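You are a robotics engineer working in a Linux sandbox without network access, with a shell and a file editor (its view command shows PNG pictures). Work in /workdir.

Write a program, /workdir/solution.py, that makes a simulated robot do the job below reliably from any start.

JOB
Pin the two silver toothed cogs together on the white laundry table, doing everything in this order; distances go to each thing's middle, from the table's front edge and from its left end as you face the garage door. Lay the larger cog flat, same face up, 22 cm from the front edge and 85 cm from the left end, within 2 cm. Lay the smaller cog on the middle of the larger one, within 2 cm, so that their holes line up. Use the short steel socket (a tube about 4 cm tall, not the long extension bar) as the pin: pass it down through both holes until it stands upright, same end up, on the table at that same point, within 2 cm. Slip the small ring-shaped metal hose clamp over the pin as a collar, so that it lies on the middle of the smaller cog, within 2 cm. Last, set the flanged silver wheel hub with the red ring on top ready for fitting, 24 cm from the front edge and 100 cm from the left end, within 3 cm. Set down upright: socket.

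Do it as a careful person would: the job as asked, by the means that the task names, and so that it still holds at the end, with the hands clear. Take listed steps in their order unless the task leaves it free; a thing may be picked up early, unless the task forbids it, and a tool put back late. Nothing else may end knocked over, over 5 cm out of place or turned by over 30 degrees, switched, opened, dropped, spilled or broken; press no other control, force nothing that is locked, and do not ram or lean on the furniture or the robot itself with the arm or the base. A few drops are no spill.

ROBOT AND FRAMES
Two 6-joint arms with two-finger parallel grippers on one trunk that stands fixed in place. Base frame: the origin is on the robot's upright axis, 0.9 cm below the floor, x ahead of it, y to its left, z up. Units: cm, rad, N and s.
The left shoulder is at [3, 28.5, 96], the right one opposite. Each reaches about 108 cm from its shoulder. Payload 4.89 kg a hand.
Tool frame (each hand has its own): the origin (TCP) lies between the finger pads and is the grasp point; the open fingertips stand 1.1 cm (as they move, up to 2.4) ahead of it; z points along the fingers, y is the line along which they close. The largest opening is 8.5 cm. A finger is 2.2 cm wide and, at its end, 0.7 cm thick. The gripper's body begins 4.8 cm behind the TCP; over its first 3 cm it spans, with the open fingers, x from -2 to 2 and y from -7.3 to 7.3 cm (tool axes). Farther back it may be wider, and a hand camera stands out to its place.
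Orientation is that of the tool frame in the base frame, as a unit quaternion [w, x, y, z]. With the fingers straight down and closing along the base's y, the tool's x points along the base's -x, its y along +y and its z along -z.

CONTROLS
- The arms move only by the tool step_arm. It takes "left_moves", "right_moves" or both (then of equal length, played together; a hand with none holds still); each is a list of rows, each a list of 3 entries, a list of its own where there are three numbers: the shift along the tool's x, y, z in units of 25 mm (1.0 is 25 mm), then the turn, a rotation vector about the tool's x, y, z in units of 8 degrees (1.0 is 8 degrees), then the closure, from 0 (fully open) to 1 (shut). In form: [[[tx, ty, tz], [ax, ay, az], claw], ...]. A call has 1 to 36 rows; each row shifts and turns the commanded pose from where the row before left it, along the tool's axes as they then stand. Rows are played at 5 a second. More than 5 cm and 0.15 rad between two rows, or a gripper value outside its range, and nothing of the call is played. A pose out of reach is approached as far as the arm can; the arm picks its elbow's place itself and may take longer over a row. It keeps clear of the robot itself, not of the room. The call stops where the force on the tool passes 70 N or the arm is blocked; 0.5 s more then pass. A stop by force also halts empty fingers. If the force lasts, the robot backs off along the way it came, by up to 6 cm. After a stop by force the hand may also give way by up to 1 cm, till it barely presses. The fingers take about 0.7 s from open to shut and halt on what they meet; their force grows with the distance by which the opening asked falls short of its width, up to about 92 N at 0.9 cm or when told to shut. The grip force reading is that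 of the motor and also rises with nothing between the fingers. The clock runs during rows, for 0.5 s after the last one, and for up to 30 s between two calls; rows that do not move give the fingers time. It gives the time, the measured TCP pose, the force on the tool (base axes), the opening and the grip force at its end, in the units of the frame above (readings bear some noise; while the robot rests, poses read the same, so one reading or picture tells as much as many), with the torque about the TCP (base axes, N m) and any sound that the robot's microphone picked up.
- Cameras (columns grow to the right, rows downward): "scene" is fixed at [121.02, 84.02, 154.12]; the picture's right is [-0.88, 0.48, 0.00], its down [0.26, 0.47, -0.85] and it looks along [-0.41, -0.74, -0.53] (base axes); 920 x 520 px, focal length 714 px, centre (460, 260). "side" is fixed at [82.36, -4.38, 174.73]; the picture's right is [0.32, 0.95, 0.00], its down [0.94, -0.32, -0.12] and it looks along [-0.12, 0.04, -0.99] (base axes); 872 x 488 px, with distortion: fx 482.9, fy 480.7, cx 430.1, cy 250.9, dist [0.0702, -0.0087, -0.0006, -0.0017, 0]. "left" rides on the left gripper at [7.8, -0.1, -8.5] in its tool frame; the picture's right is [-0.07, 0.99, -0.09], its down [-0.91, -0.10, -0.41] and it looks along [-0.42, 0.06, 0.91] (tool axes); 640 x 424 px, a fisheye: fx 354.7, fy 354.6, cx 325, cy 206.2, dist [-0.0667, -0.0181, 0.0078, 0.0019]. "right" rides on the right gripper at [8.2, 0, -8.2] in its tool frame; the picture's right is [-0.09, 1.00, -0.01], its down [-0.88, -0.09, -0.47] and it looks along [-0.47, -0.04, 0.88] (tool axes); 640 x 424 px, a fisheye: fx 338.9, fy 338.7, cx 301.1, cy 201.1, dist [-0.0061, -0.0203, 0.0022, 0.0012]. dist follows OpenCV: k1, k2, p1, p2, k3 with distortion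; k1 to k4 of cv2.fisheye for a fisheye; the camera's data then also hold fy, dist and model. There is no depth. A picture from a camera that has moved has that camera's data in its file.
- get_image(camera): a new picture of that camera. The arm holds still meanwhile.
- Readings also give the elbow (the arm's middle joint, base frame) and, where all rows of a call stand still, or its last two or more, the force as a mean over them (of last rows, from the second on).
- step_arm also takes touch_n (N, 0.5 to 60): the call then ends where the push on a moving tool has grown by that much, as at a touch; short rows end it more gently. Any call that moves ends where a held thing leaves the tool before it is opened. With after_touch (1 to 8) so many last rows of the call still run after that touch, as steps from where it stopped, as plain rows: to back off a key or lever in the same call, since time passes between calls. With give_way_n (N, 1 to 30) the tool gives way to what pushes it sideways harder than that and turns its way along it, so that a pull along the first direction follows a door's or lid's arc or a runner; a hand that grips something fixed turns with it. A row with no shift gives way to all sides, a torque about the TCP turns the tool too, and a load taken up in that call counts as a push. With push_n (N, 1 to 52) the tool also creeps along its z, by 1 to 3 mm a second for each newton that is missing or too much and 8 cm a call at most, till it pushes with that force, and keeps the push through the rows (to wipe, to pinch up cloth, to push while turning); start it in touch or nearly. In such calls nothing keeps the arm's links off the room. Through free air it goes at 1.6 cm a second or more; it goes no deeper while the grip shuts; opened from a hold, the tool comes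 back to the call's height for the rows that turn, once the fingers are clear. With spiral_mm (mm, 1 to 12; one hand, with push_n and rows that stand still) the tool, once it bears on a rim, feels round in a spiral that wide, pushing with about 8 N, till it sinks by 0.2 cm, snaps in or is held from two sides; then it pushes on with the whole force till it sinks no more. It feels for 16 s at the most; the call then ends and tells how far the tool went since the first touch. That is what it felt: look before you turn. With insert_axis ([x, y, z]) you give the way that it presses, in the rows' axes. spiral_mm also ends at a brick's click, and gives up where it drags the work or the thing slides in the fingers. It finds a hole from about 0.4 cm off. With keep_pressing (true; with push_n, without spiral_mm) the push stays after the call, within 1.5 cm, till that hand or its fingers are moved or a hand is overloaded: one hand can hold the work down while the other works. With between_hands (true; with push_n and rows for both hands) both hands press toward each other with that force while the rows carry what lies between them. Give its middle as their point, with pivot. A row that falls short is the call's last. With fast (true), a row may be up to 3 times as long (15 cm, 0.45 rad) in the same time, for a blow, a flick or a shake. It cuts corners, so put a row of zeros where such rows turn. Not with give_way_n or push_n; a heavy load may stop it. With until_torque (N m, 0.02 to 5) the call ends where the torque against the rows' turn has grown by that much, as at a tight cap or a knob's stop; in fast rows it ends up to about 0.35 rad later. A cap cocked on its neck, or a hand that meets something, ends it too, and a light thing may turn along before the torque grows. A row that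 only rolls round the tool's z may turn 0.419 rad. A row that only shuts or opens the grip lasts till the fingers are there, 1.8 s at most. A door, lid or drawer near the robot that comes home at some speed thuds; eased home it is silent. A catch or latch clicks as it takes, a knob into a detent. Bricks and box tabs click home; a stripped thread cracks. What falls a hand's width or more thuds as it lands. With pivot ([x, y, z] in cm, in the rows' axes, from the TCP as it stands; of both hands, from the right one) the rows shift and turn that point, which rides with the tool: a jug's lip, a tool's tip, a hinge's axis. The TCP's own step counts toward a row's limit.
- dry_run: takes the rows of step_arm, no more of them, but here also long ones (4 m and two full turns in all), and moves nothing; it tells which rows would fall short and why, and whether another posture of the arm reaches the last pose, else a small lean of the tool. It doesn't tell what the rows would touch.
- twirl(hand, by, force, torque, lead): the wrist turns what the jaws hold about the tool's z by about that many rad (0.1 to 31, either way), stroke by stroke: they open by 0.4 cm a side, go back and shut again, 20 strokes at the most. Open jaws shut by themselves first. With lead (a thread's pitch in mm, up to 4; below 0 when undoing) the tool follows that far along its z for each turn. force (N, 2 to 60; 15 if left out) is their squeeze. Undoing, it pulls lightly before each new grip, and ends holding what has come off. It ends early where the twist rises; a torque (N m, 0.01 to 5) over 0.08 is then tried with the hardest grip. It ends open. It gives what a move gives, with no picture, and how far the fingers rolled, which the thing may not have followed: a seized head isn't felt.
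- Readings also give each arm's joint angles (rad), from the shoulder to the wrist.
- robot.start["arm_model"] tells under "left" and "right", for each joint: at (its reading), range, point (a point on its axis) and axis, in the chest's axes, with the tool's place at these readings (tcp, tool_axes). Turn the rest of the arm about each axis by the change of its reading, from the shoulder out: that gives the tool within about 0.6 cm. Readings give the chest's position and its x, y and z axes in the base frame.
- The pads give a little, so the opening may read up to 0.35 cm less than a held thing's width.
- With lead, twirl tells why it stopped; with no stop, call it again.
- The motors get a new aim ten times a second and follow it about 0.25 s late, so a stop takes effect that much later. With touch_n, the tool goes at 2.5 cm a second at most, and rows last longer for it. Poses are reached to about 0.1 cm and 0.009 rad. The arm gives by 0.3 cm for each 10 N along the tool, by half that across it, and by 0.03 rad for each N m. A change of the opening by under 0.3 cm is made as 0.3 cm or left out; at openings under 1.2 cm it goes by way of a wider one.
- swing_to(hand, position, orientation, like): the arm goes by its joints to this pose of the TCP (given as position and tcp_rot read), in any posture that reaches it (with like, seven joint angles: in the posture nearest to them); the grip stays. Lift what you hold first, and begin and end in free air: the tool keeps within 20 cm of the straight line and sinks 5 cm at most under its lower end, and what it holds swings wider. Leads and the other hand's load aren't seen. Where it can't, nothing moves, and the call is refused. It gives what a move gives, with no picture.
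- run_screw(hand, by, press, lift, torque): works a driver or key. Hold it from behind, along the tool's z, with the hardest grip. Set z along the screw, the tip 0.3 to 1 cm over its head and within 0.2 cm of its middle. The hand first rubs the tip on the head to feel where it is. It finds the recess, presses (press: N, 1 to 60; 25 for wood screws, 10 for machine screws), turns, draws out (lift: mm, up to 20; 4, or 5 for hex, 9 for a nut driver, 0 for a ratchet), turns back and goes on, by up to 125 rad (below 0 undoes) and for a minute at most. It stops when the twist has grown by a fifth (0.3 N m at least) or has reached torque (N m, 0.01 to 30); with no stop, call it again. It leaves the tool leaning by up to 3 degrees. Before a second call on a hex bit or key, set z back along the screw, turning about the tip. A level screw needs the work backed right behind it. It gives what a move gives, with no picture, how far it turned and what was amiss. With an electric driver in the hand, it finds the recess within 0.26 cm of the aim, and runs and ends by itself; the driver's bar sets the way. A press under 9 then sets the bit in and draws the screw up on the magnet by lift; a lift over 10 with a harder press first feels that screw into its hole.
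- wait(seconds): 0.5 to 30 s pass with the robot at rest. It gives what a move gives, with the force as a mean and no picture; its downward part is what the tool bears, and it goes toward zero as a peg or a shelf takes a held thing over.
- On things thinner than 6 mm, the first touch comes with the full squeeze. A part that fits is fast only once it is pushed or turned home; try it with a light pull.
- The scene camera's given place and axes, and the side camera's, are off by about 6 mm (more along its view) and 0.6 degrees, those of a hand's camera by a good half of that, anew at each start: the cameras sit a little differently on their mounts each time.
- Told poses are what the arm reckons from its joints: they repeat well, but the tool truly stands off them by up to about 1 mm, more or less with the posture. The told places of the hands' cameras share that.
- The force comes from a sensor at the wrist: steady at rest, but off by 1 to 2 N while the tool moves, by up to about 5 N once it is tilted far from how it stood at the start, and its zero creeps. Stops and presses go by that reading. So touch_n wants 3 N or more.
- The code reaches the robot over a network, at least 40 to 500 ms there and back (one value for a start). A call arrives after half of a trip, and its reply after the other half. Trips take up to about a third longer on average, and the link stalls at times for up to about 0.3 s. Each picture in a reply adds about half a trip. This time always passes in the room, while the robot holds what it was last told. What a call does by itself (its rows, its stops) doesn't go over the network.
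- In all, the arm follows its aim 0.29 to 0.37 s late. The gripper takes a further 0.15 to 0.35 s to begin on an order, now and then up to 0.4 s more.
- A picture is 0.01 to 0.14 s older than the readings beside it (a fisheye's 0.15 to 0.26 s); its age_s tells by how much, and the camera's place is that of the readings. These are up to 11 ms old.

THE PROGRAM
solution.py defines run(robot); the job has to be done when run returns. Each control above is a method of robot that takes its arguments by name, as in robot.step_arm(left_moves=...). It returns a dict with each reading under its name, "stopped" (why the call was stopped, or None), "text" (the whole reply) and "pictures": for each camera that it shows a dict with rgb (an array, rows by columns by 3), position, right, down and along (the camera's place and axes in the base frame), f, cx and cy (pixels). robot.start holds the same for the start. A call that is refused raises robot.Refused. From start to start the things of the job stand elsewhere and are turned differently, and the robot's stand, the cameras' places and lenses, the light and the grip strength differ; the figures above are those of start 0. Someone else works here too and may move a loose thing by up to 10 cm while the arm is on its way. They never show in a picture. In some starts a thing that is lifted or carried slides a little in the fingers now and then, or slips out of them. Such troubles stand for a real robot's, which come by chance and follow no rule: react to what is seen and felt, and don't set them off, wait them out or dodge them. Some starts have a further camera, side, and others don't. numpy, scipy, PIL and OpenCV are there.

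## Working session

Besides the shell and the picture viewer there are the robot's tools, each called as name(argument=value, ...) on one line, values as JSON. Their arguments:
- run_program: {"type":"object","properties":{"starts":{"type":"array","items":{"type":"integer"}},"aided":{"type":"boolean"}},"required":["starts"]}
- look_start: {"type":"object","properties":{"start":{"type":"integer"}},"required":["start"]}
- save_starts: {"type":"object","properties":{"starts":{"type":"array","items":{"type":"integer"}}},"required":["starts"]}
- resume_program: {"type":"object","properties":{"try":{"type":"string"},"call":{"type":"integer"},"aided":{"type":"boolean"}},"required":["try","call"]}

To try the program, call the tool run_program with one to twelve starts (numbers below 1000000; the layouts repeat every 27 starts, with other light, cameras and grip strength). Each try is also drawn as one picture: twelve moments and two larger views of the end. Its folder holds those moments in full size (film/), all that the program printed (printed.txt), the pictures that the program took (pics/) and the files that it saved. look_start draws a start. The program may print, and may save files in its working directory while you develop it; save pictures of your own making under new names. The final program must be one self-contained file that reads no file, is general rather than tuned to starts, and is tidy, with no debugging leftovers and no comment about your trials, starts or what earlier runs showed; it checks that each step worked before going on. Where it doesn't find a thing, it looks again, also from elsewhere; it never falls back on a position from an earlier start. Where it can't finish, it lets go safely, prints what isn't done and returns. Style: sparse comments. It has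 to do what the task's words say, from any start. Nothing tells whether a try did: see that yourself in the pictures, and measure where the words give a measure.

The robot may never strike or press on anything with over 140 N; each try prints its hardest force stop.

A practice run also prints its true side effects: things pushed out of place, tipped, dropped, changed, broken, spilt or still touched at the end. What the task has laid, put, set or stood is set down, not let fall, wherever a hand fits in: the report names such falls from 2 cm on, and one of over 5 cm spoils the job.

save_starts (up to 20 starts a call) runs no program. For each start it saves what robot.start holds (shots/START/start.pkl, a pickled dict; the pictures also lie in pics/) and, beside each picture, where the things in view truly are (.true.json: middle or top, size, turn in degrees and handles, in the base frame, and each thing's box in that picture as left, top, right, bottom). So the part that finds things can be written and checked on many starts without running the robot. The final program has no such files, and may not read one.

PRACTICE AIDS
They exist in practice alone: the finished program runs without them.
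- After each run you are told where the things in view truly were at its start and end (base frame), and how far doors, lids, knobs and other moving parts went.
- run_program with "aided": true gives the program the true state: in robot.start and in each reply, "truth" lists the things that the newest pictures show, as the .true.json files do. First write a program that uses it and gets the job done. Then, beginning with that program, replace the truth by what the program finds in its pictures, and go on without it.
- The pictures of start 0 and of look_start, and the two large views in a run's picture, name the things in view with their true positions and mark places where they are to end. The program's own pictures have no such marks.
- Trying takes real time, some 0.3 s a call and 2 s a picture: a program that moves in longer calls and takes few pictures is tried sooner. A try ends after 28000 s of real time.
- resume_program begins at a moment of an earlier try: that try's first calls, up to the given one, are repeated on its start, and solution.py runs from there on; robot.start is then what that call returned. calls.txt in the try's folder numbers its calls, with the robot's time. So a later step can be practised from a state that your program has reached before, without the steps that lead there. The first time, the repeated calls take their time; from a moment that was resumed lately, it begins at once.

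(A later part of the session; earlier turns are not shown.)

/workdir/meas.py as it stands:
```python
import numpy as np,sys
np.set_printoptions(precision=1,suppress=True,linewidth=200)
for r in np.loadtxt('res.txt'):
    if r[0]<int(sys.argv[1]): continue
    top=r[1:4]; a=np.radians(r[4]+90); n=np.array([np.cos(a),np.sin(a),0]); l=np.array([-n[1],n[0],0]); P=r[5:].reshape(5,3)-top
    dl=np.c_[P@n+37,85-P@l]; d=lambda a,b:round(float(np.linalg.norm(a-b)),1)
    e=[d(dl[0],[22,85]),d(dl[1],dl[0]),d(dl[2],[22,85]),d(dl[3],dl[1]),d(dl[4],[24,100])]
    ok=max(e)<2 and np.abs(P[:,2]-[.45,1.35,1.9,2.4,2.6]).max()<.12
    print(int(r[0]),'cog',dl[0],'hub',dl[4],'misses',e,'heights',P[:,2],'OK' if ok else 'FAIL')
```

```bash
cd /workdir && python3 meas.py 1012 && cmp solution.py runs/017_start1022/solution.py && echo "same file as tried"
```

```text
1012 cog [22.2 85.4] hub [ 24.1 100.4] misses [0.5, 0.1, 0.5, 0.4, 0.5] heights [0.4 1.3 1.9 2.4 2.6] OK
1013 cog [22.1 85.2] hub [ 23.9 100.1] misses [0.2, 0.2, 0.2, 0.4, 0.1] heights [0.5 1.4 1.9 2.4 2.6] OK
1014 cog [22.4 85.3] hub [ 24.3 100.3] misses [0.5, 0.0, 0.3, 0.4, 0.4] heights [0.4 1.3 1.9 2.4 2.6] OK
1015 cog [22.2 85.4] hub [ 24.1 100.4] misses [0.5, 0.0, 0.6, 0.5, 0.4] heights [0.4 1.3 1.9 2.4 2.6] OK
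1016 cog [22.2 85. ] hub [ 24. 100.] misses [0.2, 0.0, 0.2, 0.4, 0.0] heights [0.4 1.3 1.9 2.4 2.6] OK
1017 cog [22.1 85. ] hub [ 23.9 100. ] misses [0.1, 0.0, 0.1, 0.6, 0.1] heights [0.5 1.4 1.9 2.4 2.6] OK
1018 cog [22.3 85.1] hub [ 24.1 100. ] misses [0.3, 0.1, 0.3, 0.2, 0.1] heights [0.4 1.3 1.8 2.3 2.5] OK
1019 cog [22.  85.1] hub [ 24. 100.] misses [0.1, 0.0, 0.2, 0.4, 0.0] heights [0.4 1.3 1.9 2.4 2.6] OK
1020 cog [22.2 84.9] hub [24.2 99.8] misses [0.2, 0.1, 0.2, 0.4, 0.3] heights [0.5 1.4 1.9 2.4 2.6] OK
1021 cog [22.1 84.8] hub [24.1 99.9] misses [0.2, 0.2, 0.3, 0.4, 0.2] heights [0.5 1.4 1.9 2.4 2.6] OK
1022 cog [22.9 85.2] hub [ 24.9 100.2] misses [0.9, 0.0, 0.9, 0.4, 0.9] heights [0.5 1.4 1.9 2.4 2.6] OK
1023 cog [22. 85.] hub [23.9 99.9] misses [0.1, 0.2, 0.2, 0.5, 0.1] heights [0.4 1.3 1.9 2.4 2.6] OK
same file as tried
```

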